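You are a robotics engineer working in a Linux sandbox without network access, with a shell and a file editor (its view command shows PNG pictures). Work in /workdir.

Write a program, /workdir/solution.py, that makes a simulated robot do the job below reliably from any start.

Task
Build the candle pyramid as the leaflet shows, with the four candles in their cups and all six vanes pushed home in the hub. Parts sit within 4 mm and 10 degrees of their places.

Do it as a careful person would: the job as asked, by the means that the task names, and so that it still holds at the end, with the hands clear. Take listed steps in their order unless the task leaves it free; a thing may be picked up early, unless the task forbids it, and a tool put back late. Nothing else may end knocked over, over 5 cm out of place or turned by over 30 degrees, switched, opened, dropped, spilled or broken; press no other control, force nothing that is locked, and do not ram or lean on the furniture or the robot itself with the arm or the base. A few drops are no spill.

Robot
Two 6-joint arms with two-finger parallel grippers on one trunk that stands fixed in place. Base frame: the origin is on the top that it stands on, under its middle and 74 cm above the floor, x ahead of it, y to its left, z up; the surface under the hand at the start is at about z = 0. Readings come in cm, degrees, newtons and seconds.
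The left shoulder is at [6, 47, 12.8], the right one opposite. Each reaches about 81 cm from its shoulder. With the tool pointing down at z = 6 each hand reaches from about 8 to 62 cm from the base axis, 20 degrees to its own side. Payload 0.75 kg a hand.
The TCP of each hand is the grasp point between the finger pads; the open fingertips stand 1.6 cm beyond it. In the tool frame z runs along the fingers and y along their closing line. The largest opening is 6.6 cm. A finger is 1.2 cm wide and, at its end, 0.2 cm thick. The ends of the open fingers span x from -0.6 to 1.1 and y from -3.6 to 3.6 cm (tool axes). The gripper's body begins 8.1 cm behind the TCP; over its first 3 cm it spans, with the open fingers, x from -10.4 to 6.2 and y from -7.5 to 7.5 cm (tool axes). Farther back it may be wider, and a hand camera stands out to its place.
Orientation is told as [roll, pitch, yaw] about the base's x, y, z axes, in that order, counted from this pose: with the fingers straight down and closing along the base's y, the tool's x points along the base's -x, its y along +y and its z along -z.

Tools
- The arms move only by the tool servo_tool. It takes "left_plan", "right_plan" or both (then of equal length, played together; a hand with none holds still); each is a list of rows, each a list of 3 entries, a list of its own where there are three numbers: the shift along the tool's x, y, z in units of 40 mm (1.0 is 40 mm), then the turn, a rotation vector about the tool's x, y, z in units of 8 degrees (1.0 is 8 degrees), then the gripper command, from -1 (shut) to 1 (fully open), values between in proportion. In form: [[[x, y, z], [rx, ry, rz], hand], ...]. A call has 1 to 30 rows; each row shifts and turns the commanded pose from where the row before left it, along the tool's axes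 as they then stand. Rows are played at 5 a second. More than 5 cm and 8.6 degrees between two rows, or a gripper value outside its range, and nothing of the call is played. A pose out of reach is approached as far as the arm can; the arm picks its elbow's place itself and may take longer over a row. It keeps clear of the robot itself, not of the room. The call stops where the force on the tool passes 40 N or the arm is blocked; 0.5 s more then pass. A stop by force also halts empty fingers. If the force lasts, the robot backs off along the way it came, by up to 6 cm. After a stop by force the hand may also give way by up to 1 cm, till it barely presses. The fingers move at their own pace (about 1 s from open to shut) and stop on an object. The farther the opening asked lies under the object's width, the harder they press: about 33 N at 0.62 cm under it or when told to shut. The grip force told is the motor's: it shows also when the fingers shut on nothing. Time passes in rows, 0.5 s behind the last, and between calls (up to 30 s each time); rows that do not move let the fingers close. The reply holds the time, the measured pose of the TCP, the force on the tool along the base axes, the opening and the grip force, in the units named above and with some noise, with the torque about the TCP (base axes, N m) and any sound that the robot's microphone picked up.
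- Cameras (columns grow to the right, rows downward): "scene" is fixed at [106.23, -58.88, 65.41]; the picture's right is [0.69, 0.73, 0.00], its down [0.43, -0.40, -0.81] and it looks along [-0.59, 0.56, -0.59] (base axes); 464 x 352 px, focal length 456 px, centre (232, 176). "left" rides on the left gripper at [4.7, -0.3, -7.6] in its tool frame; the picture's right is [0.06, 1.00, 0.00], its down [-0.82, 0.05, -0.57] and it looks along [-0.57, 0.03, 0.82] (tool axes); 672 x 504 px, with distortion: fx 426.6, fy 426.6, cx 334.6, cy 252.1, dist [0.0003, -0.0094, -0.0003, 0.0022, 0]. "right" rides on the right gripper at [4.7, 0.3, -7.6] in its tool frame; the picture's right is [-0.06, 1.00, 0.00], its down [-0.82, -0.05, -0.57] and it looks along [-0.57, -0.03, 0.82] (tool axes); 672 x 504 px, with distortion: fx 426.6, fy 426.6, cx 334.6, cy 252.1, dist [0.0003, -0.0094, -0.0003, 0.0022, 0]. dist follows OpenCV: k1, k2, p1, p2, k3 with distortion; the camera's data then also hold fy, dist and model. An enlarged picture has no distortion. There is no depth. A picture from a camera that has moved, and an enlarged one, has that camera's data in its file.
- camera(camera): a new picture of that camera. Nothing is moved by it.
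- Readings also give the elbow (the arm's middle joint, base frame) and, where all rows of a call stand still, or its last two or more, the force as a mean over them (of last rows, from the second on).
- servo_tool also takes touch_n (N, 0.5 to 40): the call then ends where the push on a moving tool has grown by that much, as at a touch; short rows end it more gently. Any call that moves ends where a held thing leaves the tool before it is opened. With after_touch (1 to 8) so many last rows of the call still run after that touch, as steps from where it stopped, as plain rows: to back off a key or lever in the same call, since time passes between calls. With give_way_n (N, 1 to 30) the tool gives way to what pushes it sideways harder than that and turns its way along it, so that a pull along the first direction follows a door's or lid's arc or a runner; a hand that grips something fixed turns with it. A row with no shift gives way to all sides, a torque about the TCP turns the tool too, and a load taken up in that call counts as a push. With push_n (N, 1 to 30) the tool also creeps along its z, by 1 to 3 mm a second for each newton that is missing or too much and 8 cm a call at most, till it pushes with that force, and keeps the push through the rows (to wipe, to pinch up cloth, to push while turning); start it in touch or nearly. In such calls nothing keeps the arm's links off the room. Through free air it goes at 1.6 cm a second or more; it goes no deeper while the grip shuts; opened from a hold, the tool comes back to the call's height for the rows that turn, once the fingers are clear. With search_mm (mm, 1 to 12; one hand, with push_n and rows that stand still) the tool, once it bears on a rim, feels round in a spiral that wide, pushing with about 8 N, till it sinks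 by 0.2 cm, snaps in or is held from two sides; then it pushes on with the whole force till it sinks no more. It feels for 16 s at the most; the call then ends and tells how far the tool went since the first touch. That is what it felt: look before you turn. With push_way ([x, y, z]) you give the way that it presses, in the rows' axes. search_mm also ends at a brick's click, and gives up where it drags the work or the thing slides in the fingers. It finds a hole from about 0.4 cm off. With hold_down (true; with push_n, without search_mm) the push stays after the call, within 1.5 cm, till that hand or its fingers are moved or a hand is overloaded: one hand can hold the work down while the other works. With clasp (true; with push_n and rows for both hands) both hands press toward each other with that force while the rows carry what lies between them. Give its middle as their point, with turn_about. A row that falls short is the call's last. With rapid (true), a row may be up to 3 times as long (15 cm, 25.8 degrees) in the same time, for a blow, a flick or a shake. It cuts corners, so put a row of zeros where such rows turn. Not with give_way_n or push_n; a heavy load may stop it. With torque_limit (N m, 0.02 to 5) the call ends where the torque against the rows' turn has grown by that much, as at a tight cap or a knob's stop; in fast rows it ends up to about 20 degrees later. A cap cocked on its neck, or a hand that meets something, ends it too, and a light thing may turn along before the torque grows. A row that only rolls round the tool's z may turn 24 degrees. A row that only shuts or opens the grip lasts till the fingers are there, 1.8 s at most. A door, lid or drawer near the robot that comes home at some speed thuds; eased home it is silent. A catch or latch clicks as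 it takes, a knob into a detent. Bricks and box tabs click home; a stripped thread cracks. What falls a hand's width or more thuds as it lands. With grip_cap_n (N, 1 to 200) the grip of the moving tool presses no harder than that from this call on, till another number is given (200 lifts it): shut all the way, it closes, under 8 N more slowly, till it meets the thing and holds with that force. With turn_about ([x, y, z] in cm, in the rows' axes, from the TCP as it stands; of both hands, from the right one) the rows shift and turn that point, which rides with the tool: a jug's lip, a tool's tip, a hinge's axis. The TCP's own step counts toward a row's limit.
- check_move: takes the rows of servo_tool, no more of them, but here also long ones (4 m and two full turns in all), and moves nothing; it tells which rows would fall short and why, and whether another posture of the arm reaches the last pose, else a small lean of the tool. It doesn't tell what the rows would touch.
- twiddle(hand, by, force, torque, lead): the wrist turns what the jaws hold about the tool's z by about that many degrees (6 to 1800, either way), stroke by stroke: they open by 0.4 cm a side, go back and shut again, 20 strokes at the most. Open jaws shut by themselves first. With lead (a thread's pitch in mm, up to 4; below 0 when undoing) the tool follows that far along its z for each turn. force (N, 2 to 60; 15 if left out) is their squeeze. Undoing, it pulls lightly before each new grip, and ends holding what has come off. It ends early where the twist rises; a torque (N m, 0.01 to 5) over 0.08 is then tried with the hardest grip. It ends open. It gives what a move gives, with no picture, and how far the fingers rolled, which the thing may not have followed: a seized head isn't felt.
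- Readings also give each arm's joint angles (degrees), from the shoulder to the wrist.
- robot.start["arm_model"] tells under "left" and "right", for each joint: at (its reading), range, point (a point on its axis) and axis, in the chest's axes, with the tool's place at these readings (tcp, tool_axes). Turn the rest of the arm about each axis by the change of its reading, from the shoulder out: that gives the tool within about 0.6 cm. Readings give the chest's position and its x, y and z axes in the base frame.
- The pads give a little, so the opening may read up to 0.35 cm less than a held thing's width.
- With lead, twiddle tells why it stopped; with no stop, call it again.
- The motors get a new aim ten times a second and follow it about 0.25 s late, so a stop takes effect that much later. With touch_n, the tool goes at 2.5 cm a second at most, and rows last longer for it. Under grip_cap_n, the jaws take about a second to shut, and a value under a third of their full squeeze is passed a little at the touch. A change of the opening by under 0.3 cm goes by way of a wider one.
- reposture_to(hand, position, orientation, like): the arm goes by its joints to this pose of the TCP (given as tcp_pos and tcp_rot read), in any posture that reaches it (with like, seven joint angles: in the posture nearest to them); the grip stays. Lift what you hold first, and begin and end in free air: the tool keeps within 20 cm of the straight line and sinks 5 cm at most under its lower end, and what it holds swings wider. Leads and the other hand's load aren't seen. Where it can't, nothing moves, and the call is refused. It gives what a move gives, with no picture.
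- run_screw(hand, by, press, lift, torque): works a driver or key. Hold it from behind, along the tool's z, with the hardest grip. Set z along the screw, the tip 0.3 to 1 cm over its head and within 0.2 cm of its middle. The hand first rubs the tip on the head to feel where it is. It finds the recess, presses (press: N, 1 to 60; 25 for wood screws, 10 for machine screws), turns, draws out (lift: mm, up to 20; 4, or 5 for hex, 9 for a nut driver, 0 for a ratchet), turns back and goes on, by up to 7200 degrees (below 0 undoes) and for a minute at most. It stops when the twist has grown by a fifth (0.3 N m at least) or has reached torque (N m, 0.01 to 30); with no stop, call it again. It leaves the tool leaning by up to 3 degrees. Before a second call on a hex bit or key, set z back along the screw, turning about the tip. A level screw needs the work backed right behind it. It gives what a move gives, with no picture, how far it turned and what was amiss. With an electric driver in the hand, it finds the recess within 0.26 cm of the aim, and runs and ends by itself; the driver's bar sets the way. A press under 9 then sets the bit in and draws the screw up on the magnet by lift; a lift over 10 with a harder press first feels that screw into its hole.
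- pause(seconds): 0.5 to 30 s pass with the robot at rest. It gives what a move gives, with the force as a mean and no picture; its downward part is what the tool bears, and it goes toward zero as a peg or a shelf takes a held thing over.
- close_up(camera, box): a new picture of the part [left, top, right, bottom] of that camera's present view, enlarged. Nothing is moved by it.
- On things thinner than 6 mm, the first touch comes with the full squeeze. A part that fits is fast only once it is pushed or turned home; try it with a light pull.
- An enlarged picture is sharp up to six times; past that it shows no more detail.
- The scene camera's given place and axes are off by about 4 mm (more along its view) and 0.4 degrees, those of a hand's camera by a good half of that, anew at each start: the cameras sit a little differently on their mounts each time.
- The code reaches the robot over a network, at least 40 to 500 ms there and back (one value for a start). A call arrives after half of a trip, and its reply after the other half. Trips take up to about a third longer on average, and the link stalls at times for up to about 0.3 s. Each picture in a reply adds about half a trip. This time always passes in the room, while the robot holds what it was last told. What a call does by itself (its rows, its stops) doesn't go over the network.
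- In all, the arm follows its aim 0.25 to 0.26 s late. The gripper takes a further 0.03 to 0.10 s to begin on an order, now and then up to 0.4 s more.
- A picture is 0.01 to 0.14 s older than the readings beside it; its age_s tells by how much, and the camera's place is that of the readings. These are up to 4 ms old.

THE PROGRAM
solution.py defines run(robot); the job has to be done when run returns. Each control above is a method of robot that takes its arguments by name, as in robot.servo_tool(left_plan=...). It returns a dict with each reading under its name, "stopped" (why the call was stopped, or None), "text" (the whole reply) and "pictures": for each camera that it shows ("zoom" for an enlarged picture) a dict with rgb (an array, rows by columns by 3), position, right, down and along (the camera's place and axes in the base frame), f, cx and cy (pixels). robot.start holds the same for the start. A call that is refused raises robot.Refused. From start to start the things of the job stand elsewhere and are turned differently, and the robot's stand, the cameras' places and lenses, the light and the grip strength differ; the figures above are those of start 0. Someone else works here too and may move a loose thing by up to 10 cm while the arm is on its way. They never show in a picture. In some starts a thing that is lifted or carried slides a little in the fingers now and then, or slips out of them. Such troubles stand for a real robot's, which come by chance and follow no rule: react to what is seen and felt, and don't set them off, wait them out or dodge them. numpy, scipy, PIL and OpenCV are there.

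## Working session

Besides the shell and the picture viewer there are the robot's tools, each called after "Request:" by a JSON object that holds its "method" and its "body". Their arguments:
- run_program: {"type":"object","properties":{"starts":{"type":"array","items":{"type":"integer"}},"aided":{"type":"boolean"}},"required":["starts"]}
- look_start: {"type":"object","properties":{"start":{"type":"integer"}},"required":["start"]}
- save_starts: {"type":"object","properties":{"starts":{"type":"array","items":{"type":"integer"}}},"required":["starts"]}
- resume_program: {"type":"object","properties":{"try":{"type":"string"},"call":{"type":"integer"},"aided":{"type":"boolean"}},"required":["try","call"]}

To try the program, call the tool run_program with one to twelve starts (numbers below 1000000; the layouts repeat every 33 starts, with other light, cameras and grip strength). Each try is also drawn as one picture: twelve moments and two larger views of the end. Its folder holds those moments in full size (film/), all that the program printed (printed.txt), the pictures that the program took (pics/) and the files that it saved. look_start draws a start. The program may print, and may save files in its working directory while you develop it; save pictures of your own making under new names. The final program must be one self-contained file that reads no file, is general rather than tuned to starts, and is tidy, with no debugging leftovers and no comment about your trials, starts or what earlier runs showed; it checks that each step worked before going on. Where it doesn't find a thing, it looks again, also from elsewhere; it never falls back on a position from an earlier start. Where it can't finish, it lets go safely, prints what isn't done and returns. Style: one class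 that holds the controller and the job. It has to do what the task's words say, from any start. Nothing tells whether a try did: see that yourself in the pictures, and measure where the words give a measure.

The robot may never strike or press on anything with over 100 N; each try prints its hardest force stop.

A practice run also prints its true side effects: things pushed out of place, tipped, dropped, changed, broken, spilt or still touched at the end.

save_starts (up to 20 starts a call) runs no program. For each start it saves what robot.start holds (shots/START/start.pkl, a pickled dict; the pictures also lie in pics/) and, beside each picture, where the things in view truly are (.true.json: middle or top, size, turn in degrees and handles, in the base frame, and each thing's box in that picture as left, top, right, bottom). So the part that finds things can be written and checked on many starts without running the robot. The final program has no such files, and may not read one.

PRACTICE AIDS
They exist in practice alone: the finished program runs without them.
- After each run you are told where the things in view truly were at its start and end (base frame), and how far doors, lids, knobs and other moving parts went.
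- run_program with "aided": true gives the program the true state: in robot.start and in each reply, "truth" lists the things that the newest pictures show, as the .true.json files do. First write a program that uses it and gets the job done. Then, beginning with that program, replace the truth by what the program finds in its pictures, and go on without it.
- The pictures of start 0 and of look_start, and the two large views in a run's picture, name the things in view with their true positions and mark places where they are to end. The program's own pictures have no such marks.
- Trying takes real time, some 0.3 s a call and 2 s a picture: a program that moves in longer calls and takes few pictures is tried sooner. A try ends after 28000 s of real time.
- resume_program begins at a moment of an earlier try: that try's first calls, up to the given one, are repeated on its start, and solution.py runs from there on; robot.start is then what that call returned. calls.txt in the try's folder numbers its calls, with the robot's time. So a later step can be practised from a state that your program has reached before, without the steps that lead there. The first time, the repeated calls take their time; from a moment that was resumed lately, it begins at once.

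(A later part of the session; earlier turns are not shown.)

```bash
cd /workdir; cat src/g_move.py src/h_find.py exp/dev.py exp/run1.py
```

```text
    # ------------------------------------------------------------ moving

    def rows(self, arm, aims):
        """The servo's rows that take an arm's command through these postures."""
        rows = []
        for q in aims:
            whole = offset(*tool_pose(arm.shoulder, np.array([arm.aim, q])))
            count = int(max(norm(whole[:3]) / 4.2, np.degrees(norm(whole[3:])) / 7.5)) + 1
            poses = tool_pose(arm.shoulder, np.linspace(arm.aim, q, count + 1))
            for step in map(offset, poses, poses[1:]):
                rows.append([(step[:3] / 4).tolist(), (np.degrees(step[3:]) / 8).tolist(), 2 * arm.opening / WIDEST - 1])
            arm.aim = q
        return rows

    def play(self, arm, aims, **options):
        """Commands an arm through some postures, and notices if it is stopped or loses what it holds."""
        if arm.adrift:
            self.anchor(arm)
        rows = self.rows(arm, aims)
        for first in range(0, len(rows), 30):
            arm.adrift = True
            stopped = self.read(self.robot.servo_tool(**{arm.name + '_plan': rows[first:first + 30]}, **options))['stopped']
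            arm.adrift = bool(stopped)
            self.feel_loads()
            if stopped:
                raise Trouble(f'a move was stopped: {stopped}')

    def feel_loads(self):
        for arm in self.arms:
            if arm.held and arm.gap < .35:
                body, arm.held = arm.held, None
                self.lose(body)
                raise Trouble(f'the {body.name} slipped out of the fingers')

    def neutral(self, arm):
        """The command under which an arm stays where it is without pushing."""
        return arm.q - lag(arm.q, 0) - arm.bias

    def anchor(self, arm):
        """Sends an arm to where it is, so that its command is known exactly again."""
        arm.aim, arm.adrift = self.neutral(arm), False
        T = tool_pose(arm.shoulder, arm.aim)
        self.read(self.robot.reposture_to(hand=arm.name, position=T[:3, 3].tolist(), orientation=told_turn(T),
                                          like=self.reply[arm.name + '_joint angles']))

    def follow(self, arm, postures, learning=.15):
        """Takes the joints through some postures; each is commanded ahead by its sag and its friction. A share of
        what is missed at the end goes into later commands."""
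        aims, reached, way = [], arm.q, np.zeros(6)
        for q in postures:
            moves = np.abs(q - reached) > .06
            way, reached = np.where(moves, np.sign(q - reached), way), np.where(moves, q, reached)
            aims.append(q - lag(q, way) - arm.bias)
        self.play(arm, aims)
        arm.bias += learning * np.clip(arm.q - reached, -1, 1)

    def go(self, arm, goal, insist=True):
        """Takes an arm to a posture by a clear way; if need be, the other arm is parked first."""
        path = self.route(arm, goal) if np.isfinite(goal).all() else None
        if path is None and insist and not self.other(arm).held:
            self.park(self.other(arm), insist=False)
            return self.go(arm, goal, insist=False)
        if path is None:
            raise Trouble(f'the {arm.name} arm finds no clear way')
        postures = []
        for a, b in zip([arm.q] + path, path):
            steps = np.linspace(0, 1, int(travel(b - a) / 2.7) + 4)[1:, None]
            postures += list(a + (b - a) * (steps - .12 * np.sin(2 * np.pi * steps)))
        self.follow(arm, postures)

    def trace(self, arm, poses, learning=.15):
        """Takes the hand through some poses that lie near each other."""
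        postures = self.postures(arm, np.array(poses))
        if not ((np.abs(np.diff(postures, axis=0, prepend=[arm.q])) < 25).all()
                and (postures > JOINT_LOW - 9).all() and (postures < JOINT_HIGH + 4).all()):
            raise Trouble(f'the {arm.name} arm cannot go straight there')
        self.follow(arm, postures, learning)

    def slide(self, arm, T, step=.8, learning=.15):
        """Takes the hand to a pose on a straight line."""
        start = self.place(arm.hand)
        whole = offset(start, T)
        parts = np.linspace(0, 1, int(max(norm(whole[:3]), 12 * norm(whole[3:])) / step) + 2)[1:]
        self.trace(arm, [start @ nudge(whole * part) for part in parts], learning)

    def home_in(self, arm, T, back, points, across, within, tries=3):
        """Takes the hand to a pose, again and again from a little way back, till some of its points are no
        farther off than within; across weighs the directions."""
        for count in range(tries):
            if count:
                self.slide(arm, shift(*back) @ T, learning=0)
            self.slide(arm, T, .4, learning=.5 / (1 + count / 2))
            misses = (carry(self.place(arm.hand), points) - carry(T, points)) @ across
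            LOG('  home_in', misses[0])
            if norm(misses, axis=1).max() < within:
                break

    def set_fingers(self, arm, opening, force=200):
        if arm.adrift:
            self.anchor(arm)
        arm.opening = opening
        self.play(arm, [arm.aim], grip_cap_n=force)

    def park(self, arm, insist=True):
        goal = self.postures(arm, pose(aim(-20 * arm.side, 80), (28, 36 * arm.side, 30)))
        if travel(goal - arm.q) > 4:
            self.go(arm, goal, insist)

    def reach(self, arm, poses):
        """Takes the hand to the first of some poses that it is going to work at, with the other arm out of the way."""
        other, postures = self.other(arm), self.postures(arm, np.array(poses))
        bounds = boxes(self.arm_solids(other))
        if np.isfinite(postures).all() and min(self.spaces(arm, q, WIDEST, bounds).min() for q in postures) < 3:
            self.park(other)
        self.go(arm, postures[0])

    def viewpoints(self, arm, spots, subjects, doubt=np.eye(3), way=EZ):
        """Postures in which an arm's camera shows some spots, the best first: those with a free view that leaves
        the least of a doubt about their place across a way."""
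        middle, eye = spots.mean(0), arm.camera.local[:3, 3]
        spots = np.concatenate([spots + 1.2 * side for side in (*np.eye(3), *-np.eye(3))])
        hands = np.array([pose(aim(azimuth, slope + 17), middle - aim(azimuth, slope)[:, 2] * distance) @ shift(*-eye)
                          for azimuth in range(-135, 136, 15) for slope in (10, 22, 35, 50) for distance in (27, 34, 42)])
        postures = self.postures(arm, hands)
        solids, bounds = self.solids([arm, *subjects]), self.obstacles([arm])
        across, rated = np.eye(3) - np.outer(way, way), []
        for q, hand, cost in zip(postures, hands, strain(postures)):
            if cost < 3 and hand[2, 3] > 12:
                place = carry(hand, eye)
                ray = unit(middle - place)
                shown = 1 - hidden(spots - place, gather_slices([(model, shift(*-place) @ T) for model, T in solids])).mean()
                left = np.linalg.inv(np.linalg.inv(doubt) + shown ** 2 * (np.eye(3) - .99 * np.outer(ray, ray)) / .025 ** 2)
                rated.append((np.sqrt(np.trace(across @ left)) * 50 + 3 * (1 - shown) + cost / 3 + travel(q - arm.q) / 80, q))
        for _, q in sorted(rated, key=lambda pair: pair[0]):
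            if self.spaces(arm, q, WIDEST, bounds).min() >= 3:
                yield q

    def observe(self, arm, tried, *wanted):
        """Takes an arm to the best of its viewpoints that it has not tried yet. False if there is none."""
        fresh = (q for q in self.viewpoints(arm, *wanted) if all(travel(q - old) > 10 for old in tried))
        for q in islice(fresh, 4):
            tried.append(q)
            if travel(q - arm.q) < 4:
                return True
            if self.route(arm, q):
                self.go(arm, q, insist=False)
                return True
        return False

    # ------------------------------------------------------------ making sure of things

    def middle(self, body):
        return carry(self.place(body), body.model.middle)

    def rotor(self):
        return [body for body in self.of_kind(VANE) if body.seat]

    def unseat(self, body):
        if body.seat:
            body.seat.part = None
        body.stuck_in, body.seat = body.seat, None
        self.attach(body, self.board)

    def lose(self, body):
        """Gives up a part's place; the camera that put it there is not believed about that place again."""
        LOG('LOST', body.name, self.middle(body))
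        for vane in self.rotor() if body is self.hub else ():
            self.lose(vane)
        self.unseat(body)
        self.refuted.append((body.kind, body.finder, carry(body.local, body.model.middle)))
        body.known, body.stuck_in = False, None

    def check(self, body, views=1):
        """Looks at a part from one side after another, till it has been seen so often. False if it is not there."""
        seen, tried = self.look(self.scene, [body]), []
        for arm in sorted(self.arms, key=lambda arm: norm(self.middle(body) - arm.shoulder)) * 2:
            if seen.count(True) < views and not arm.held and self.observe(arm, tried, self.middle(body)[None], [body]):
                seen += self.look(arm.camera, [body])
        return True in seen or False not in seen

    def find_rotor(self, camera):
        """Follows the hub round; as its sockets look alike, the vanes tell which of them is which."""
        hub = self.hub
        self.loosen(hub, self.slack(hub) + spread(0, (0, 0, 10)))
        view = self.picture(camera, self.middle(hub) + [(x, y, z) for x, y, z in product((-10, 10), (-10, 10), (-3, 3))])
        if self.track(view, camera, hub):
            def score(T):
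                hub.local = T
                fits = [self.try_fit(view, camera, vane, slack=self.slack(vane) / 2) for vane in self.rotor()]
                return sum(max(fit.score - .6, 0) for fit in fits if fit)

            turns = hub.local @ spins(60)
            scores = [score(turns[0]) + .1]
            if scores[0] < .2 * len(self.rotor()) + .05:
                scores += [score(T) for T in turns[1:]]
            hub.local = turns[np.argmax(scores)]
            LOG('rotor', np.array(scores), heading(self.place(hub)[:3, 0]))
            for vane in self.rotor():
                self.track(view, camera, vane)

    def search_all(self, view, camera, region):
        """Looks for all missing parts: where the board holds them ready, in the next seats, and lying about."""
        for sort in KINDS:
            seats = [seat for seat in self.open_seats() if seat.kind is sort]
            for T in STORES.get(sort.name, []) + [inverse(self.place(self.board)) @ self.home(seat) for seat in seats]:
                for body in self.missing(sort)[:1]:
                    self.adopt(view, camera, sort, [self.try_place(view, camera, body, T, False)], .72)
        for thorough in (False, True):
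            for sort in KINDS:
                self.search(view, camera, sort, region, thorough)

    def find_missing(self, scene=True):
        """Searches with the scene camera, and then with the hands' cameras from one place after another."""
        foot, tried = self.foot.local, []
        if scene and not all(body.known for body in self.parts):
            for arm in self.arms:
                self.park(arm)
            self.search_all(self.panorama(), self.scene, WORK_PLACE)
        for (x, y), arm in product(((0, 6), (0, 28), (12, 12), (-14, 14), (8, 38)), self.arms):
            spot = np.array([(x, y * arm.side, 2.)])
            wanted = not all(body.known for body in self.parts)
            if wanted and not arm.held and self.observe(arm, tried, carry(self.place(self.board), spot), []):
                view = self.picture(arm.camera)
                for body in self.parts:
                    if body.known and norm(self.relative(body, self.board)[:3, 3] - spot) < 22:
                        self.track(view, arm.camera, body)
                self.search_all(view, arm.camera, spot + list(product((-17, 17), (-17, 17), (-2, 6))))
        if self.seats and foot[:3, 0] @ self.foot.local[:3, 0] < 0:
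            self.foot.local = self.foot.local @ spin(EZ, 180)

    def census(self):
        """Checks on every part, and finds those that are no longer where they were."""
        for arm in self.arms:
            self.park(arm)
        if self.hub.seat:
            self.find_rotor(self.scene)
        view, doubtful = self.panorama(), []
        for body in self.parts:
            if body.known and body.parent.name != 'hand':
                self.loosen(body, self.slack(body) / 6)
                doubtful += [body] * (self.track(view, self.scene, body) is False)
        for body in doubtful:
            if body.known and not self.check(body):
                self.lose(body)
                if body is self.foot:
                    self.find_missing()
        self.find_missing()

    def misfit(self, body, seat):
        """How far a part is from sitting well in a seat; up to 1 is well."""
        poses = inverse(self.home(seat)) @ self.place(body) @ body.kind.alike
        return min(max(norm(carry(T, seat.tips) - seat.tips, axis=1).max() / .36, angle_between(T[:3, 2], EZ) / 9)
                   for T in poses)

    def review(self, bodies):
        """Checks that seated parts sit well. One that does not is to be seated anew, unless it carries others."""
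        for body in bodies:
            self.loosen(body, self.slack(body) / 4)
        looks = [self.look(camera, bodies) for camera in (self.scene, self.left.camera, self.right.camera)]
        for body, seen in zip(bodies, zip(*looks)):
            if not body.seat or (True in seen and self.misfit(body, body.seat) < 1):
                continue
            LOG('review', body.name, seen, self.misfit(body, body.seat))
            if body.kind in (HUB, VANE):
                self.find_rotor(self.scene)
            self.loosen(body, self.slack(body))
            if not self.check(body, views=3):
                self.lose(body)
                raise Trouble(f'the {body.name} has left its seat')
            carries = any(seat.part and body in bearers for seat in self.seats for _, bearers in seat.stages)
            if self.misfit(body, body.seat) > 1 and not carries:
                self.unseat(body)
                raise Trouble(f'the {body.name} does not sit well')


# ================================================================ DEV HARNESS
import io, pickle, time, os, sys, traceback, re
np.set_printoptions(precision=2, suppress=True, linewidth=220)
NAME={'pyramid foot':'foot','tree turntable':'turntable','turned post':'post','pyramid yoke':'yoke','brass shaft':'shaft','small beeswax candle':'candle','vane hub':'hub','pyramid vane':'vane'}
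_S = Record(calls=0, t=0., out=None, pics=0, truth=None, t0=time.time())
def LOG(*a):
    if _S.out is None: _S.out = open('log.txt', 'a')
    a = [np.round(x, 2) if isinstance(x, (float, np.floating)) else x for x in a]
    print(f'[{_S.calls} {_S.t:.0f}s]', *[str(x).replace('\n', '') for x in a], file=_S.out, flush=True)
def draw(view, placed, slices, scale=1, colors=None):
    im = cv2.resize(view.rgb, None, fx=scale, fy=scale, interpolation=cv2.INTER_CUBIC)
    for k, (m, T) in enumerate(placed):
        e = edge_points(view, m, T, slices, 1500, 4 / scale)
        if e is None: continue
        for u in project(view, carry(T, e.local)):
            u = (u + .5) * scale - .5
            im[min(int(round(u[1])), im.shape[0] - 1), min(int(round(u[0])), im.shape[1] - 1)] = colors[k] if colors else (0, 255, 255)
    return im
class Spy:
    def __init__(s, robot): s.r = robot; s.start = robot.start; s.Refused = robot.Refused
    def __getattr__(s, name):
        def call(**k):
            r = getattr(s.r, name)(**k); _S.calls += 1; _S.t = r.get('t', _S.t)
            if r.get('truth'): _S.truth = r['truth']
            extra = [l for l in r['text'].split('\n') if l.strip() and not re.match(r'(t:|left_|right_|chest|(left|right) joints allow|Picture|picture|hardest press|stops so far)', l)]
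            if name not in ('camera', 'close_up') and (extra or r['stopped']): LOG('TEXT', name, r['stopped'], ' | '.join(extra)[:400])
            return r
        return call
def _globals():
    g = {}
    for k in KINDS:
        g['k' + k.name] = k; g['m' + k.name] = k.model
    return g
class _P(pickle.Pickler):
    def persistent_id(s, o):
        if isinstance(o, Spy): return 'robot'
        if o is Record: return 'Record'
        if isinstance(o, Record):
            for n, v in _globals().items():
                if v is o: return n
def checkpoint(b, tag):
    d = dict(b.__dict__); d['reply'] = None
    with open(f'ck_{_S.calls:04d}_{tag}.pkl', 'wb') as f: _P(f).dump(d)
def restore(path, robot):
    class U(pickle.Unpickler):
        def persistent_load(s, n): return robot if n == 'robot' else Record if n == 'Record' else _globals()[n]
    b = Dev.__new__(Dev); b.__dict__.update(U(open(path, 'rb')).load())
    return b
class Dev(PyramidBuilder):
    def picture(self, camera, points=None):
        self.flush()
        q0 = [a.q for a in self.arms]
        v = super().picture(camera, points)
        for a, q in zip(self.arms, q0):
            if VERBOSE and np.abs(a.q - q).max() > .08: LOG('  crept', a.name, a.q - q)
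        _S.view = v, camera, [], _S.calls
        return v
    def flush(self):
        if getattr(_S, 'view', None) and _S.view[2]:
            v, c, L, n = _S.view; os.makedirs('ov', exist_ok=True)
            eye = inverse(self.place(c))
            if _S.calls == n:
                sl0 = gather_slices([(m, eye @ T) for m, T in self.solids([a for a in self.arms if a.camera is c]) + [(a.hand.model, self.place(a.hand)) for a in self.arms]])
                im = draw(v, [(b.model, self.relative(b, c)) for b, _, _ in L], sl0, 1, [{True: (0, 255, 255), False: (255, 0, 0), None: (255, 255, 0)}[r] for _, r, _ in L])
                cv2.imwrite(f'ov/{n:04d}_{c.name}.jpg', im[..., ::-1], [1, 93])
            LOG('  look', c.name, f'f{v.f:.0f}', ' '.join(t for *_, t in L))
        _S.view = None
    def try_fit(self, *a, **k):
        r = super().try_fit(*a, **k); _S.fits = getattr(_S, 'fits', [])[-3:] + [r]
        return r
    def take_fit(self, r):
        _S.taken = r; super().take_fit(r)
    def track(self, view, camera, body, *a, **k):
        _S.fits = []; ok = super().track(view, camera, body, *a, **k); r = _S.taken if ok else _S.fits[0]
        if getattr(_S, 'view', None) and r is not None:
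            pre = '' if r is _S.fits[0] else f'{_S.fits[0].score:.2f}>' + '>' * (_S.fits.index(r) - 1)
            _S.view[2].append((body, ok, f"{body.name[:4]}{ {True:'+',False:'-',None:'?'}[ok]}{pre}{r.score:.2f}/z{norm(r.z):.1f}/s{r.share:.1f}".replace('0.', '.')))
        return ok
    def look(self, *a, **k):
        r = super().look(*a, **k); self.flush(); return r
    def play(self, *a, **k):
        self.flush(); return super().play(*a, **k)
    def compare(self, bodies=None):
        if not _S.truth: return
        out = ''
        for b in bodies or self.parts:
            c = carry(self.place(b), b.model.middle); ts = [t for t in _S.truth if NAME.get(t['name']) == b.name]
            if ts and b.known:
                t = min(ts, key=lambda t: norm(c - t['centre'])); out += f"{b.name} " + (f"{t['centre']} t{t['tilt']} " if bodies else '') + f"d{np.round(c - t['centre'], 2)} | "
        LOG('TRUTH', out)
    def watch(self, arm, seat, stage, *a, **k):
        r = super().watch(arm, seat, stage, *a, **k); self.compare([*stage[1], arm.held]); return r
    def review(self, bodies):
        try: return super().review(bodies)
        finally: self.compare(bodies[-2:]); LOG('MISFIT', ' '.join(f'{b.name[:2]}{self.misfit(b, b.seat):.1f}' for b in bodies if b.seat))
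    def start_up(self):
        super().start_up(); self.flush(); self.compare()
def LOG_STEP(b):
    b.flush(); n = sum(s.part is not None for s in b.seats)
    t, b.last_trouble = b.last_trouble, str(b.last_trouble); checkpoint(b, str(n))
    LOG('STEP', n, 'cpu', round(time.process_time()), 'real', round(time.time() - _S.t0))
def start(robot):
    spy = Spy(robot); LOG('start')
    if robot.start['t'] > .5:
        path = open('/workdir/resume.txt').read().strip(); b = restore(path, spy); _S.calls = int(os.path.basename(path)[3:7])
        b.read(robot.start)
    else:
        b = Dev(spy)
    return b
VERBOSE = False
def run(robot):
    b = start(robot)
    try:
        b.build()
    except Exception:
        LOG('CRASH', ' // '.join(l.strip() for l in traceback.format_exc().split('\n') if '~~' not in l and '^^' not in l)[-900:]); print('CRASH'); return
    b.finish()
```

```bash
cd /workdir; grep -n "STEP\|TROUBLE\|plan \|prepare\|MISFIT" runs/026_start0/log.txt | cut -c1-200; echo; awk '/plan hub/{p=1} p' runs/026_start0/log.txt | head -70 | cut -c1-220
```

```text
14:[22 46s] STEP 0 cpu 22 real 107
15:[22 46s] prepare yoke 0.75 None
16:[22 46s] STEP 0 cpu 23 real 108
17:[22 46s] prepare hub 0.92 None
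18:[22 46s] STEP 0 cpu 27 real 114
19:[22 46s] plan turntable right 0.16 direct
51:[49 83s] MISFIT tu0.1
52:[49 83s] STEP 1 cpu 30 real 191
53:[49 83s] plan post right 1.26 direct
94:[90 138s] MISFIT po0.2
95:[90 138s] STEP 2 cpu 36 real 312
96:[90 138s] plan post right 1.58 direct
137:[130 200s] MISFIT tu0.0 po0.2 po0.0
138:[130 200s] STEP 3 cpu 42 real 448
139:[130 200s] plan yoke left 0.74 direct
186:[178 291s] TROUBLE the yoke cannot be seen well enough at its seat
187:[178 291s] STEP 3 cpu 50 real 694
189:[192 305s] STEP 3 cpu 52 real 744
232:[231 372s] MISFIT tu0.2 po0.1 po0.1 yo0.2
233:[231 372s] STEP 4 cpu 59 real 940
234:[231 372s] plan shaft right 2.27 direct
255:[255 433s] TROUBLE the shaft cannot be seen well enough at its seat
256:[255 433s] STEP 4 cpu 66 real 1034
258:[269 446s] STEP 4 cpu 67 real 1065
323:[327 536s] MISFIT tu0.1 po0.1 po0.1 yo0.3 sh0.2
324:[327 536s] STEP 5 cpu 75 real 1258
325:[327 536s] plan candle right 0.13 relay
339:[349 591s] STEP 5 cpu 88 real 1329
340:[349 591s] plan candle left 1.96 direct
382:[389 666s] MISFIT ca0.2
383:[389 666s] STEP 6 cpu 99 real 1489
384:[389 666s] plan candle right 0.44 direct
432:[436 746s] MISFIT ca0.3
433:[436 746s] STEP 7 cpu 108 real 1648
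434:[436 746s] plan candle right 1.04 direct
483:[484 839s] MISFIT ca0.5
484:[484 839s] STEP 8 cpu 119 real 1818
485:[484 839s] plan candle right 0.3 direct
541:[537 930s] MISFIT tu0.2 po0.2 po0.2 yo0.4 sh0.3 ca0.2 ca0.3 ca0.4 ca0.3
542:[537 930s] STEP 9 cpu 130 real 2007
543:[537 930s] plan vane left 0.1 direct
544:[537 930s] plan hub right 0.93 direct
565:[559 983s] TROUBLE the hub cannot be seen well enough at its seat
566:[559 983s] STEP 9 cpu 137 real 2077
568:[572 996s] STEP 9 cpu 139 real 2105
595:[598 1048s] TROUBLE the hub cannot be seen well enough at its seat
596:[598 1048s] STEP 9 cpu 142 real 2210
598:[611 1060s] STEP 9 cpu 143 real 2239
604:[620 1080s] STEP 9 cpu 144 real 2265
605:[620 1080s] plan vane left 0.41 direct
606:[620 1080s] plan hub right 0.91 direct
640:[654 1145s] TROUBLE the hub cannot be seen well enough at its seat
641:[654 1145s] STEP 9 cpu 154 real 2393
643:[667 1158s] STEP 9 cpu 155 real 2420
670:[693 1208s] TROUBLE the hub cannot be seen well enough at its seat
671:[693 1208s] STEP 9 cpu 159 real 2515
673:[706 1218s] STEP 9 cpu 160 real 2541
679:[715 1239s] STEP 9 cpu 161 real 2565
680:[715 1239s] plan vane left 0.36 direct
681:[715 1239s] plan hub right 0.91 direct
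718:[755 1311s] TROUBLE the hub cannot be seen well enough at its seat
719:[755 1311s] STEP 9 cpu 170 real 2692
721:[768 1324s] STEP 9 cpu 171 real 2722
748:[794 1375s] TROUBLE the hub cannot be seen well enough at its seat
749:[794 1375s] STEP 9 cpu 175 real 2818
751:[807 1388s] STEP 9 cpu 177 real 2847
757:[816 1408s] STEP 9 cpu 178 real 2873
758:[816 1408s] plan vane left 0.3 direct
759:[816 1408s] plan hub right 0.91 direct
793:[851 1474s] TROUBLE the hub cannot be seen well enough at its seat
794:[851 1474s] STEP 9 cpu 187 real 2996

[537 930s] plan hub right 0.93 direct
[540 948s]   look right f427 hub+.75/z1.7/s.5
[541 948s]   look scene f2554 hub+.79/z2.0/s.6
[541 948s] moved [-0.05 -0.   -0.  ] [ 0.15 -0.19  0.37]
[542 950s]   home_in [ 0.05 -0.13 -0.15]
[543 953s]   home_in [ 0.02 -0.03 -0.01]
[544 954s] gripped hub 1.5 1.55 33.5
[546 955s]   look right f427 hub+.77/z.6/s.5
[548 962s]   look right f427 hub+.73/z.3/s.5
[549 962s]   look scene f2340 shaf+.91/z.8/s.6 hub+.76/z4.7/s.5
[549 962s]   doubt [0.2  0.19 0.13]
[551 966s]   look left f631 shaf+.93/z1.3/s.7 hub+.82/z3.6/s.5
[551 966s]   doubt [0.08 0.08 0.05]
[553 970s]   look left f628 shaf+.97/z2.0/s.5 hub+.65>.76/z1.4/s.4
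[553 970s]   doubt [0.14 0.1  0.06]
[555 974s]   look left f633 shaf+.71>.86/z.8/s.5 hub+.84/z2.0/s.4
[555 974s]   doubt [0.11 0.28 0.19]
[557 979s]   look left f628 shaf+.93/z1.0/s.8 hub+.77/z2.7/s.4
[557 979s]   doubt [0.08 0.09 0.06]
[559 983s]   look left f804 shaf+.97/z1.3/s.8 hub+.78/z1.7/s.4
[559 983s]   doubt [0.08 0.08 0.05]
[559 983s] TROUBLE the hub cannot be seen well enough at its seat
[559 983s] STEP 9 cpu 137 real 2077
[572 996s]   look scene f456 foot+.84/z.5/s.5 turn+.89/z.3/s.5 post+.93/z.8/s.4 post+.88/z.5/s.5 yoke+.94/z1.2/s.8 shaf+.95/z.7/s.6 cand+.85/z.3/s.5 cand+.79>.88/z1.2/s.5 cand+.85/z.3/s.5 cand+.85/z.3/s.5 vane+.92/z.8/s.
[572 996s] STEP 9 cpu 139 real 2105
[574 1007s]   look right f427 hub+.69/z.7/s.5
[575 1007s]   look scene f2358 shaf+.96/z.7/s.6 hub+.74/z3.3/s.5
[575 1007s]   doubt [0.22 0.17 0.13]
[577 1012s]   look left f997 shaf+.91/z1.0/s.7 hub+.82/z1.7/s.5
[577 1012s]   doubt [0.07 0.07 0.05]
[579 1016s]   look left f802 shaf+.92/z1.1/s.5 hub+.83/z1.6/s.4
[579 1016s]   doubt [0.05 0.06 0.04]
[581 1018s]   look left f1005 shaf+.94/z.7/s.5 hub+.82/z1.4/s.5
[581 1018s]   doubt [0.04 0.06 0.04]
[581 1018s] TRUTH shaft [48.0, -2.0, 11.5] t180 d[-0.05  0.1  -0.3 ] | hub [48.0, -1.8, 23.8] t1 d[-0.16  0.12  0.16] | 
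[583 1021s]   home_in [-0.06 -0.01 -0.  ]
[584 1022s] peck hub 2.4 [1.64 0.1 ] [9.5, 9.1, 3.3]
[585 1022s]   look right f427 hub+.71/z.8/s.5
[586 1022s]   look scene f2387 shaf?.98/z.4/s.4 hub+.73/z1.3/s.5
[587 1022s]   look left f1019 shaf?.85/z.8/s.3 hub+.80/z1.7/s.5
[587 1022s]   doubt [0.38 0.38 0.11]
[589 1026s]   look left f814 shaf?.82/z.6/s.3 hub+.83/z3.4/s.5
[589 1026s]   doubt [0.38 0.38 0.11]
[591 1030s]   look left f640 shaf+.86/z.5/s.3 hub+.81/z1.4/s.5
[591 1030s]   doubt [0.18 0.33 0.11]
[593 1036s]   look left f662 shaf+.88/z.5/s.5 hub+.79/z1.1/s.4
[593 1036s]   doubt [0.08 0.07 0.11]
[595 1039s]   look left f643 shaf+.90/z.9/s.5 hub+.77/z1.3/s.4
[595 1039s]   doubt [0.07 0.06 0.11]
[597 1046s]   look left f663 shaf?.72/z.8/s.3 hub+.82/z1.1/s.5
[597 1046s]   doubt [0.07 0.06 0.11]
[598 1048s] TROUBLE the hub cannot be seen well enough at its seat
[598 1048s] STEP 9 cpu 142 real 2210
[611 1060s]   look scene f456 foot+.84/z.5/s.5 turn+.89/z.3/s.5 post+.92/z.9/s.4 post+.88/z.5/s.5 yoke+.93/z1.2/s.8 shaf+.95/z.5/s.6 cand+.85/z.3/s.5 cand+.80/z.3/s.3 cand+.85/z.3/s.5 cand+.86/z.4/s.5 vane+.93/z.8/s.9 va
[611 1060s] STEP 9 cpu 143 real 2239
[613 1071s]   look right f427 hub+.75/z.4/s.5
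[614 1071s]   look scene f2521 hub+.80/z2.1/s.5
[615 1075s]   home_in [0.03 0.07 0.14]
[619 1080s]   look right f427 hub+.75/z1.0/s.5
[620 1080s]   look scene f2567 hub+.82/z2.1/s.6
[620 1080s] STEP 9 cpu 144 real 2265
[620 1080s] plan vane left 0.41 direct
[620 1080s] plan hub right 0.91 direct
[622 1086s]   look right f427 hub+.76/z.8/s.5
[623 1086s]   look scene f2567 hub+.83/z1.7/s.6
[623 1086s] moved [ 0.   -0.01  0.  ] [-0.1   0.06 -0.07]
[624 1089s]   home_in [-0.03  0.02  0.04]
[625 1091s]   home_in [-0.01  0.05  0.1 ]
[626 1093s] gripped hub 1.48 1.55 32.7
[628 1094s]   look right f427 hub+.78/z.8/s.5
```

```bash
cd /workdir; cat src/a_parts.py
```

```text
# ---------------------------------------------------------------- the things of the job

BOARD_TOP, TABLE_EDGE = 1.4, 20.
WORK_PLACE = np.array([(x, y, z) for x in (-26, 23) for y in (-50, 50) for z in (0, 8)])
POST_X, CUP_XY, POST_LENGTH, SHAFT_LENGTH, TENON = 6.2, 4.667, 13.7, 17., 1.3
HUB_HEIGHT, HUB_BORE = 16.2, 2.4
CUPS = [(x * CUP_XY, y * CUP_XY) for x in (-1, 1) for y in (-1, 1)]
HOLDERS = [(-11.15, y) for y in (-36.1, -31.3, -26.5, -21.7)]
SOCKETS = [spin(EZ, 60 * k) @ shift(2.8, 0, 3.6) @ spin(EY, -8) @ spin(EX, 30) for k in range(6)]
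WIDEST = 6.6
GRIP_FORCE = {'candle': 14}
FINGER = (-.11, .85, .02, .14, 1.72), (-2.3, 2, .67, 2.67, -4)  # its x and y from..to, at its tip's z and its root's
KNUCKLE = (-2.8, 2.8), (.75, 2.7), (-6.9, -4)
PALM = [((-2.7, 3.2), (-7.5, 7.5), (-9.8, -6.9)), ((-3.3, 1.9), (-2.2, 2.2), (-14.5, -9.8)),
        ((-2.8, 2.8), (-3, 3), (-23, -14.5)), ((3.2, 6.3), (-1.2, 1.2), (-9.2, -7.1)),
        ((-10.6, -5.6), (-2.2, 2.2), (-12.3, -7.7)), ((-7, -3.3), (-1.5, 1.5), (-14.5, -11.5))]


def tube(radius, heights, mouth, hole, material, at=None):
    """An upright tube with a chamfered mouth."""
    low, high = heights
    return lathe([(radius, low), (radius, high), (mouth, high), (hole, high + hole - mouth), (hole, low)],
                 material, at, caps=(True, False))


def foot_model():
    solids = [lathe([(8.68, .2), (8.68, .5), (8.3, 1.6)], DARK, sides=64), tube(.89, (0, 2.6), .56, .45, BRASS)]
    solids += [tube(1.1, (1.6, 3), .63, .52, PALE, shift(x)) for x in (-POST_X, POST_X)]
    for x, y in CUPS:
        solids += [tube(1.05, (1.65, 3), .85, .75, BRASS, shift(x, y)), bore([(1.5, 1.65)], shift(x, y))]
    return shape(solids)


def turntable_model():
    tiers = [(1.02, 2), (.6, 2.73)], [(.8, 2.73), (.5, 3.44)], [(.61, 3.44), (.18, 4.8)]
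    return shape([lathe([(4, 0), (4, 1)], PALE, sides=48), lathe([(4, 1), (4, 1.4)], WHITE, sides=48),
                  tube(.89, (1.4, 4.4), .65, .45, RED)]
                 + [lathe(tier, GREEN, shift(x)) for x in (-2.8, 2.8) for tier in tiers])


def post_model():
    half = [(.48, 3.06), (.78, 4.7), (.56, 6.21)]
    turned = half + [(.85, POST_LENGTH / 2)] + [(r, POST_LENGTH - z) for r, z in half[::-1]]
    solids = [lathe(turned, PALE, creases=False, caps=(False, False))]
    for end in (np.eye(4), shift(z=POST_LENGTH) @ spin(EX, 180)):
        solids += [lathe([(.4, 0), (.5, .1), (.5, TENON)], PALE, end, creases=False),
                   block((-.79, .79), (-.79, .79), (TENON, 3.06), RED, end, bevel=.07)]
    return shape(solids)


def yoke_model():
    holes = [bore([(r, 1.2)], face @ shift(x)) for x, r in ((-POST_X, .55), (0, .44), (POST_X, .55))
             for face in (np.eye(4), shift(z=1.2) @ spin(EX, 180))]
    return shape([block((-7.8, 7.8), (-1.2, 1.2), (0, 1.2), DARK)] + holes)


def shaft_model():
    return shape([lathe([(.34, 0), (.4, .06), (.4, SHAFT_LENGTH - .06), (.34, SHAFT_LENGTH)], BRASS, creases=False)])


def candle_model():
    return shape([lathe([(.66, 0), (.69, .1), (.69, 5.53), (.46, 5.8)], WAX)])


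def hub_model():
    solids = [lathe([(1.04, 0), (1.04, 2.5)], BRASS), lathe([(1.4, 2.5), (1.4, 3.7), (.75, 4)], PALE),
              lathe([(.78, 4), (.52, 4.35), (.8, 5.22), (.17, 6)], RED, creases=False)]
    for socket in SOCKETS:
        mouth = loft([rectangle(-.43 - k, .43 + k, -.63 - k, .63 + k, z) for k, z in ((.05, 0), (0, 0), (0, -.1))],
                     UNSEEN, socket @ spin(EY, 90), caps=(False, False))
        mouth.edges, mouth.sharp = mouth.edges[:4], np.ones(4, bool)
        solids += [block((-1.7, 0), (-.78, .78), (-.58, .58), PALE, socket), mouth]
    return shape(solids)


def vane_model():
    side = [(1.6, -.6), (4, -1.5), (7, -1.5), (7.48, -1.3), (7.68, -.82)]
    outline = side + [(x, -y) for x, y in side[::-1]]
    blade = loft([[(x, y, z) for x, y in outline] for z in (-.1, .1)], PALE)
    blade.boxes = [block((x, 7.68), (-y, y), (-.1, .1), PALE).boxes[0] for x, y in ((1.6, .8), (2.3, 1.1), (3, 1.5))]
    return shape([block((-TENON, 0), (-.5, .5), (-.3, .3), PALE), block((0, 1.6), (-.7, .7), (-.7, .7), RED, bevel=.085), blade])


def board_model():
    """The board with its candle holders and the shaft's cradles; the origin is on the table under its middle."""
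    solids = [block((-16.5, 16.5), (-41, 41), (0, BOARD_TOP), BOARD)]
    solids[0].slices = []  # it hides next to nothing, and so cannot hide a part that is guessed too low
    solids += [tube(1.17, (BOARD_TOP, 2.35), .82, .78, PALE, shift(*at)) for at in HOLDERS]
    solids += [block((-5.45, -2.85), (y - .5, y + .5), (BOARD_TOP, 2.6), PALE) for y in (-33.3, -20.9)]
    return shape(solids)


def stand_model():
    """The leaflet's stand; the origin is under the middle of its lower edge."""
    return shape([block((-.3, 0), (-20.95, 20.95), (0, 29.8), WHITE, shift(z=1.1) @ spin(EY, -30))])


def finger_solids(gap):
    return [loft([rectangle(x0, x1, *sorted((side * (y0 + gap / 2), side * (y1 + gap / 2))), z)
                  for x0, x1, y0, y1, z in FINGER[::-1]], BLACK, creases=False, caps=(False, True)) for side in (-1, 1)]


@lru_cache(8)
def fingers_model(gap):
    return shape(finger_solids(gap), dots=100)


@lru_cache(32)
def gripper_model(gap):
    """Fingers, knuckles and palm, with the cameras on both sides of it."""
    knuckles = [(KNUCKLE[0], sorted(side * np.add(KNUCKLE[1], gap / 2)), KNUCKLE[2]) for side in (-1, 1)]
    return shape(finger_solids(gap) + [block(*box, BLACK) for box in knuckles + PALM], dots=1)


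TABLE_MODEL = shape([block((-90, TABLE_EDGE + 3), (-90, 90), (-10, 0), PALE)], dots=1)  # in the board's axes
UPPER_ARM_MODEL = shape([block((-3, 3), (-4.5, 4.5), (-4, UPPER_ARM + 3), BLACK)], dots=1)
FOREARM_MODEL = shape([block((-3.2, 3.2), (-3.2, 3.2), (-FOREARM - 3, 2), BLACK)], dots=1)
UPPER_ARM_POINTS = np.linspace(UPPER_ARM / 2, UPPER_ARM, 6)[:, None] * EZ
FOREARM_POINTS, LINK_RADIUS = np.linspace(-FOREARM, 0, 11)[:, None] * EZ, 4.8


def skin(corners, spacing):
    """Points all over the hull of eight corners, which are given as a 2 x 2 x 2 x 3 array."""
    counts = [int(norm(np.diff(corners, axis=axis), axis=-1).max() / spacing) + 2 for axis in range(3)]
    weights = [np.linspace((1, 0), (0, 1), count) for count in counts]
    points = np.einsum('ai,bj,ck,ijkx->abcx', *weights, corners)
    outer = np.ones(counts, bool)
    outer[1:-1, 1:-1, 1:-1] = False
    return points[outer]


def box_skin(xs, ys, zs, spacing):
    return skin(np.stack(np.meshgrid(xs, ys, zs, indexing='ij'), -1), spacing)


def finger_skin(near, far, spacing):
    """Points on the finger at positive y, between two distances from its tip."""
    tip, root = np.array(FINGER)
    sections = [tip + (root - tip) * distance / (tip[4] - root[4]) for distance in (near, far)]
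    return skin(np.array([[[(s[i], s[2 + j], s[4]) for s in sections] for j in (0, 1)] for i in (0, 1)]), spacing)


# Points that stand for the gripper when it is checked against other things, and the room that each of them wants.
FINGER_POINTS = np.concatenate([finger_skin(0, 2.2, .6), finger_skin(2.9, 5.7, 1.2), box_skin(*KNUCKLE, 1.9)])
PALM_POINTS = np.concatenate([box_skin(*box, 2.3) for box in PALM])
HAND_ROOM = np.r_[np.tile(np.interp(FINGER_POINTS[:, 2], (-4, 0), (.25, .06)), 2), np.full(len(PALM_POINTS), .4)]


def inner_balls(xs, ys, zs):
    """A few balls (middle, radius) inside a box, grown by the room that the palm wants."""
    radius = min(high - low for low, high in (xs, ys, zs)) / 2
    steps = [np.linspace(low + radius, high - radius, int((high - low) / radius / 2 + .7)) for low, high in (xs, ys, zs)]
    return np.stack(np.meshgrid(*steps, radius + .35), -1).reshape(-1, 4)


HAND_BALLS = np.concatenate([inner_balls(*box) for box in PALM] + [[(x, 0, 1.72, -.05) for x in FINGER[0][:2]]])


def outline_points(model):
    return np.concatenate([model.corners[::len(model.corners) // 60 + 1], model.dots[::3]])


def hand_points(gap):
    finger = FINGER_POINTS + (0, gap / 2, 0)
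    return np.concatenate([finger, finger * (1, -1, 1), PALM_POINTS])


def kind(name, count, model, material, mark, mark_size, rests, period):
    """A kind of part: how to spot it (a mark of some material), how it usually lies, and what turn about the
    vertical brings it onto itself then."""
    return Record(name=name, count=count, model=model, material=material, mark=np.array(mark, float),
                  mark_size=mark_size, rests=rests, period=period)


UPRIGHT, LYING = np.eye(3), turn(EY, 90)
FOOT = kind('foot', 1, foot_model(), DARK, (0, 0, 1.6), 13, [UPRIGHT], 180)
TURNTABLE = kind('turntable', 1, turntable_model(), RED, (0, 0, 3.2), 1.9, [UPRIGHT], 180)
POST = kind('post', 2, post_model(), RED, (0, 0, 2.2), 1.8, [LYING], 360)
YOKE = kind('yoke', 1, yoke_model(), DARK, (0, 0, .6), 2.4, [turn(EX, a) for a in (0, 30, -30, 90)], 180)
SHAFT = kind('shaft', 1, shaft_model(), BRASS, (0, 0, SHAFT_LENGTH / 2), 1.2, [LYING], 180)
CANDLE = kind('candle', 4, candle_model(), WAX, (0, 0, 3.4), 2.2, [UPRIGHT], 1)
HUB = kind('hub', 1, hub_model(), RED, (0, 0, 5), 1.5, [UPRIGHT], 60)
VANE = kind('vane', 6, vane_model(), RED, (.8, 0, 0), 1.6, [UPRIGHT], 360)
KINDS = FOOT, TURNTABLE, POST, YOKE, SHAFT, CANDLE, HUB, VANE

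# Where the board holds parts ready, in its axes.
STORES = {'post': [shift(x, -24.75, BOARD_TOP + .8) @ spin(EX, 90) for x in (1.85, 6.85)],
          'shaft': [shift(-4.15, -18.6, 2.6) @ spin(EX, 90)],
          'candle': [shift(x, y, BOARD_TOP) for x, y in HOLDERS]}


def ground_under(points):
    """The height of the board or the table under points that are given in the board's axes."""
    return BOARD_TOP * ((np.abs(points[..., 0]) < 16.5) & (np.abs(points[..., 1]) < 41))


def can_lie(model, R):
    """Whether a thing that is turned so is near enough to lying flat or standing upright."""
    offsets = model.middle - model.corners
    stands = abs(R[2, 2]) > .97 and model.radius < 9 * np.ptp(offsets[:, 0]) / 4
    return stands or (offsets @ R[2, :3]).max() < 1.6 * offsets.max(0).min() + 1.2


def resting_poses(sort, eye, ray, R):
    """Poses (board's axes) at which a part that is turned by R lies on the board or the table, its mark on a ray."""
    poses, mark = [], R @ sort.mark
    for level in (BOARD_TOP, 0):
        T = pose(R, eye + ray * (level + mark[2] - (sort.model.corners @ R[2]).min() - eye[2]) / ray[2] - mark)
        middle = carry(T, sort.model.middle)
        if middle[0] < TABLE_EDGE + 3 and level in ground_under(middle + [(1.2, 1.2, 0), (-1.2, -1.2, 0)]):
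            poses.append(T)
    return poses


def grounded(model, T, eye):
    """The place along the line of sight at which a thing with this pose (board's axes) rests on what is under it."""
    points, ray = carry(T, np.concatenate([model.corners[::3], model.dots])), unit(T[:3, 3] - eye)
    moves = np.arange(-3, 3, .1)[:, None] * ray
    sunk = (ground_under(points + moves[:, None]) - points[:, 2] - moves[:, 2:] > .1).mean(1) > .01
    return T[:3, 3] + moves[np.argmax(sunk) - 1 if sunk.any() and not sunk[0] else len(moves) // 2]


def grip_rows(middle, width, face=np.eye(3), cost=0., angles=range(0, 360, 10), flips=(0, 180), depths=(1.5, 1., .52),
              skew=0., roll=0.):
    """Tool poses in a part's axes, before the fingers shut and after, with widths, openings and costs.

    The fingers shut along face's y and reach past middle by a depth. At a skew or a roll they turn the part."""
    variants = [(spin(EY, angle) @ spin(EZ, flip) @ shift(.09 * depth - .37, 0, depth - 1.72), room, cost + dear + tight)
                for angle in angles for flip in flips for depth, dear in zip(depths, (0, .15, .5))
                for room, tight in ((.55, 0), (.25, .7))]
    tools, rooms, costs = (np.array(column) for column in zip(*variants))
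    across = width / np.cos(np.radians(skew)) + 1.8 * np.tan(np.radians(abs(skew))) + abs(roll) / 50
    return (pose(face, middle) @ spin(EZ, skew) @ spin(EX, roll) @ tools, pose(face, middle) @ tools,
            np.full(len(tools), width), np.minimum(across + 2 * rooms, WIDEST), costs + (abs(skew) + abs(roll)) / 8)


def grip_table(seating, others=()):
    """Grips that are firm enough to seat a part, and others that only serve to move it."""
    columns = [np.concatenate(column) for column in zip(*seating, *others)]
    seats = np.arange(len(columns[0])) < sum(len(rows[0]) for rows in seating)
    return Record(**dict(zip(('poses', 'held', 'widths', 'gaps', 'costs'), columns)), seats=seats, least=1)


def round_grips(height, width, cost=0.):
    return [grip_rows((0, 0, height), width, turn(EZ, angle), cost) for angle in range(0, 180, 10)]


def spins(step):
    return np.array([spin(EZ, angle) for angle in range(0, 360, step)])


def end_for_end(length, turns):
    return np.concatenate([turns, turns @ shift(z=length) @ spin(EX, 180)])


def yoke_grips():
    def rows(x, face, width, **options):
        return grip_rows((x, 0, .6), width, turn(EX, face), abs(x) / 4, depths=(.6, .12, -.25), **options)
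    skews = [sign * angle for angle in (10, 18, 26, 33, 40, 47) for sign in (-1, 1)]
    return grip_table([rows(x, 0, 2.4, angles=range(180, 270, 5), skew=skew) for x in (-2, 0, 2) for skew in [0] + skews[:4]],
                      [rows(x, face, width, angles=range(180, 265, 5), flips=(180,), skew=skew, roll=roll)
                       for x in (0, 3, 5, 6.5) for face, width in ((0, 2.4), (90, 1.2)) for skew in [0] + skews
                       for roll in (0, -12, 12)])


def vane_grips():
    """On the collar: short of the hub's mouth and, where the fingers lie low over the blade, short of its neck."""
    def rows(slope, face=0):
        tip = np.interp(slope, (40, 90, 140), (.52, .85, .7)), 0, np.interp(abs(slope - 90), (0, 30, 50), (-.45, -.2, 0))
        return grip_rows(turn(EX, face) @ tip, 1.4, turn(EX, face), max(55 - slope, 0) / 30, [270 - slope], depths=(0,))
    return grip_table([rows(slope) for slope in range(35, 101, 5)],
                      [rows(slope) for slope in range(105, 141, 5)] + [rows(slope, 90) for slope in range(40, 141, 10)])


FINE = range(0, 360, 5)
TURNTABLE.grips = grip_table(round_grips(3.4, 1.78))
POST.grips = grip_table([grip_rows((0, 0, POST_LENGTH - 2.2), 1.58, angles=FINE)])
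YOKE.grips = yoke_grips()
SHAFT.grips = grip_table([grip_rows((0, 0, SHAFT_LENGTH - 1.1), .8, cost=cost, angles=FINE, depths=depths)
                          for cost, depths in ((0, (1.5, 1., .52)), (2, (.25, .05, -.12)))])
CANDLE.grips = grip_table([grip_rows((0, 0, z), 1.38, cost=cost, angles=range(180, 280, 5), depths=(1.5, .8))
                           for z, cost in ((4.4, 0), (5.1, .3))])
HUB.grips = grip_table(round_grips(5.15, 1.55) + round_grips(1.2, 2.08, .3))
VANE.grips = vane_grips()

# The turns that bring a part onto itself, which spare the tables above their copies.
TURNTABLE.alike = HUB.alike = np.eye(4)[None]
VANE.alike = np.array([np.eye(4), spin(EX, 180)])
POST.alike, SHAFT.alike = end_for_end(POST_LENGTH, spins(90)), end_for_end(SHAFT_LENGTH, spins(10))
YOKE.alike, CANDLE.alike = end_for_end(1.2, spins(180)), spins(6)
```

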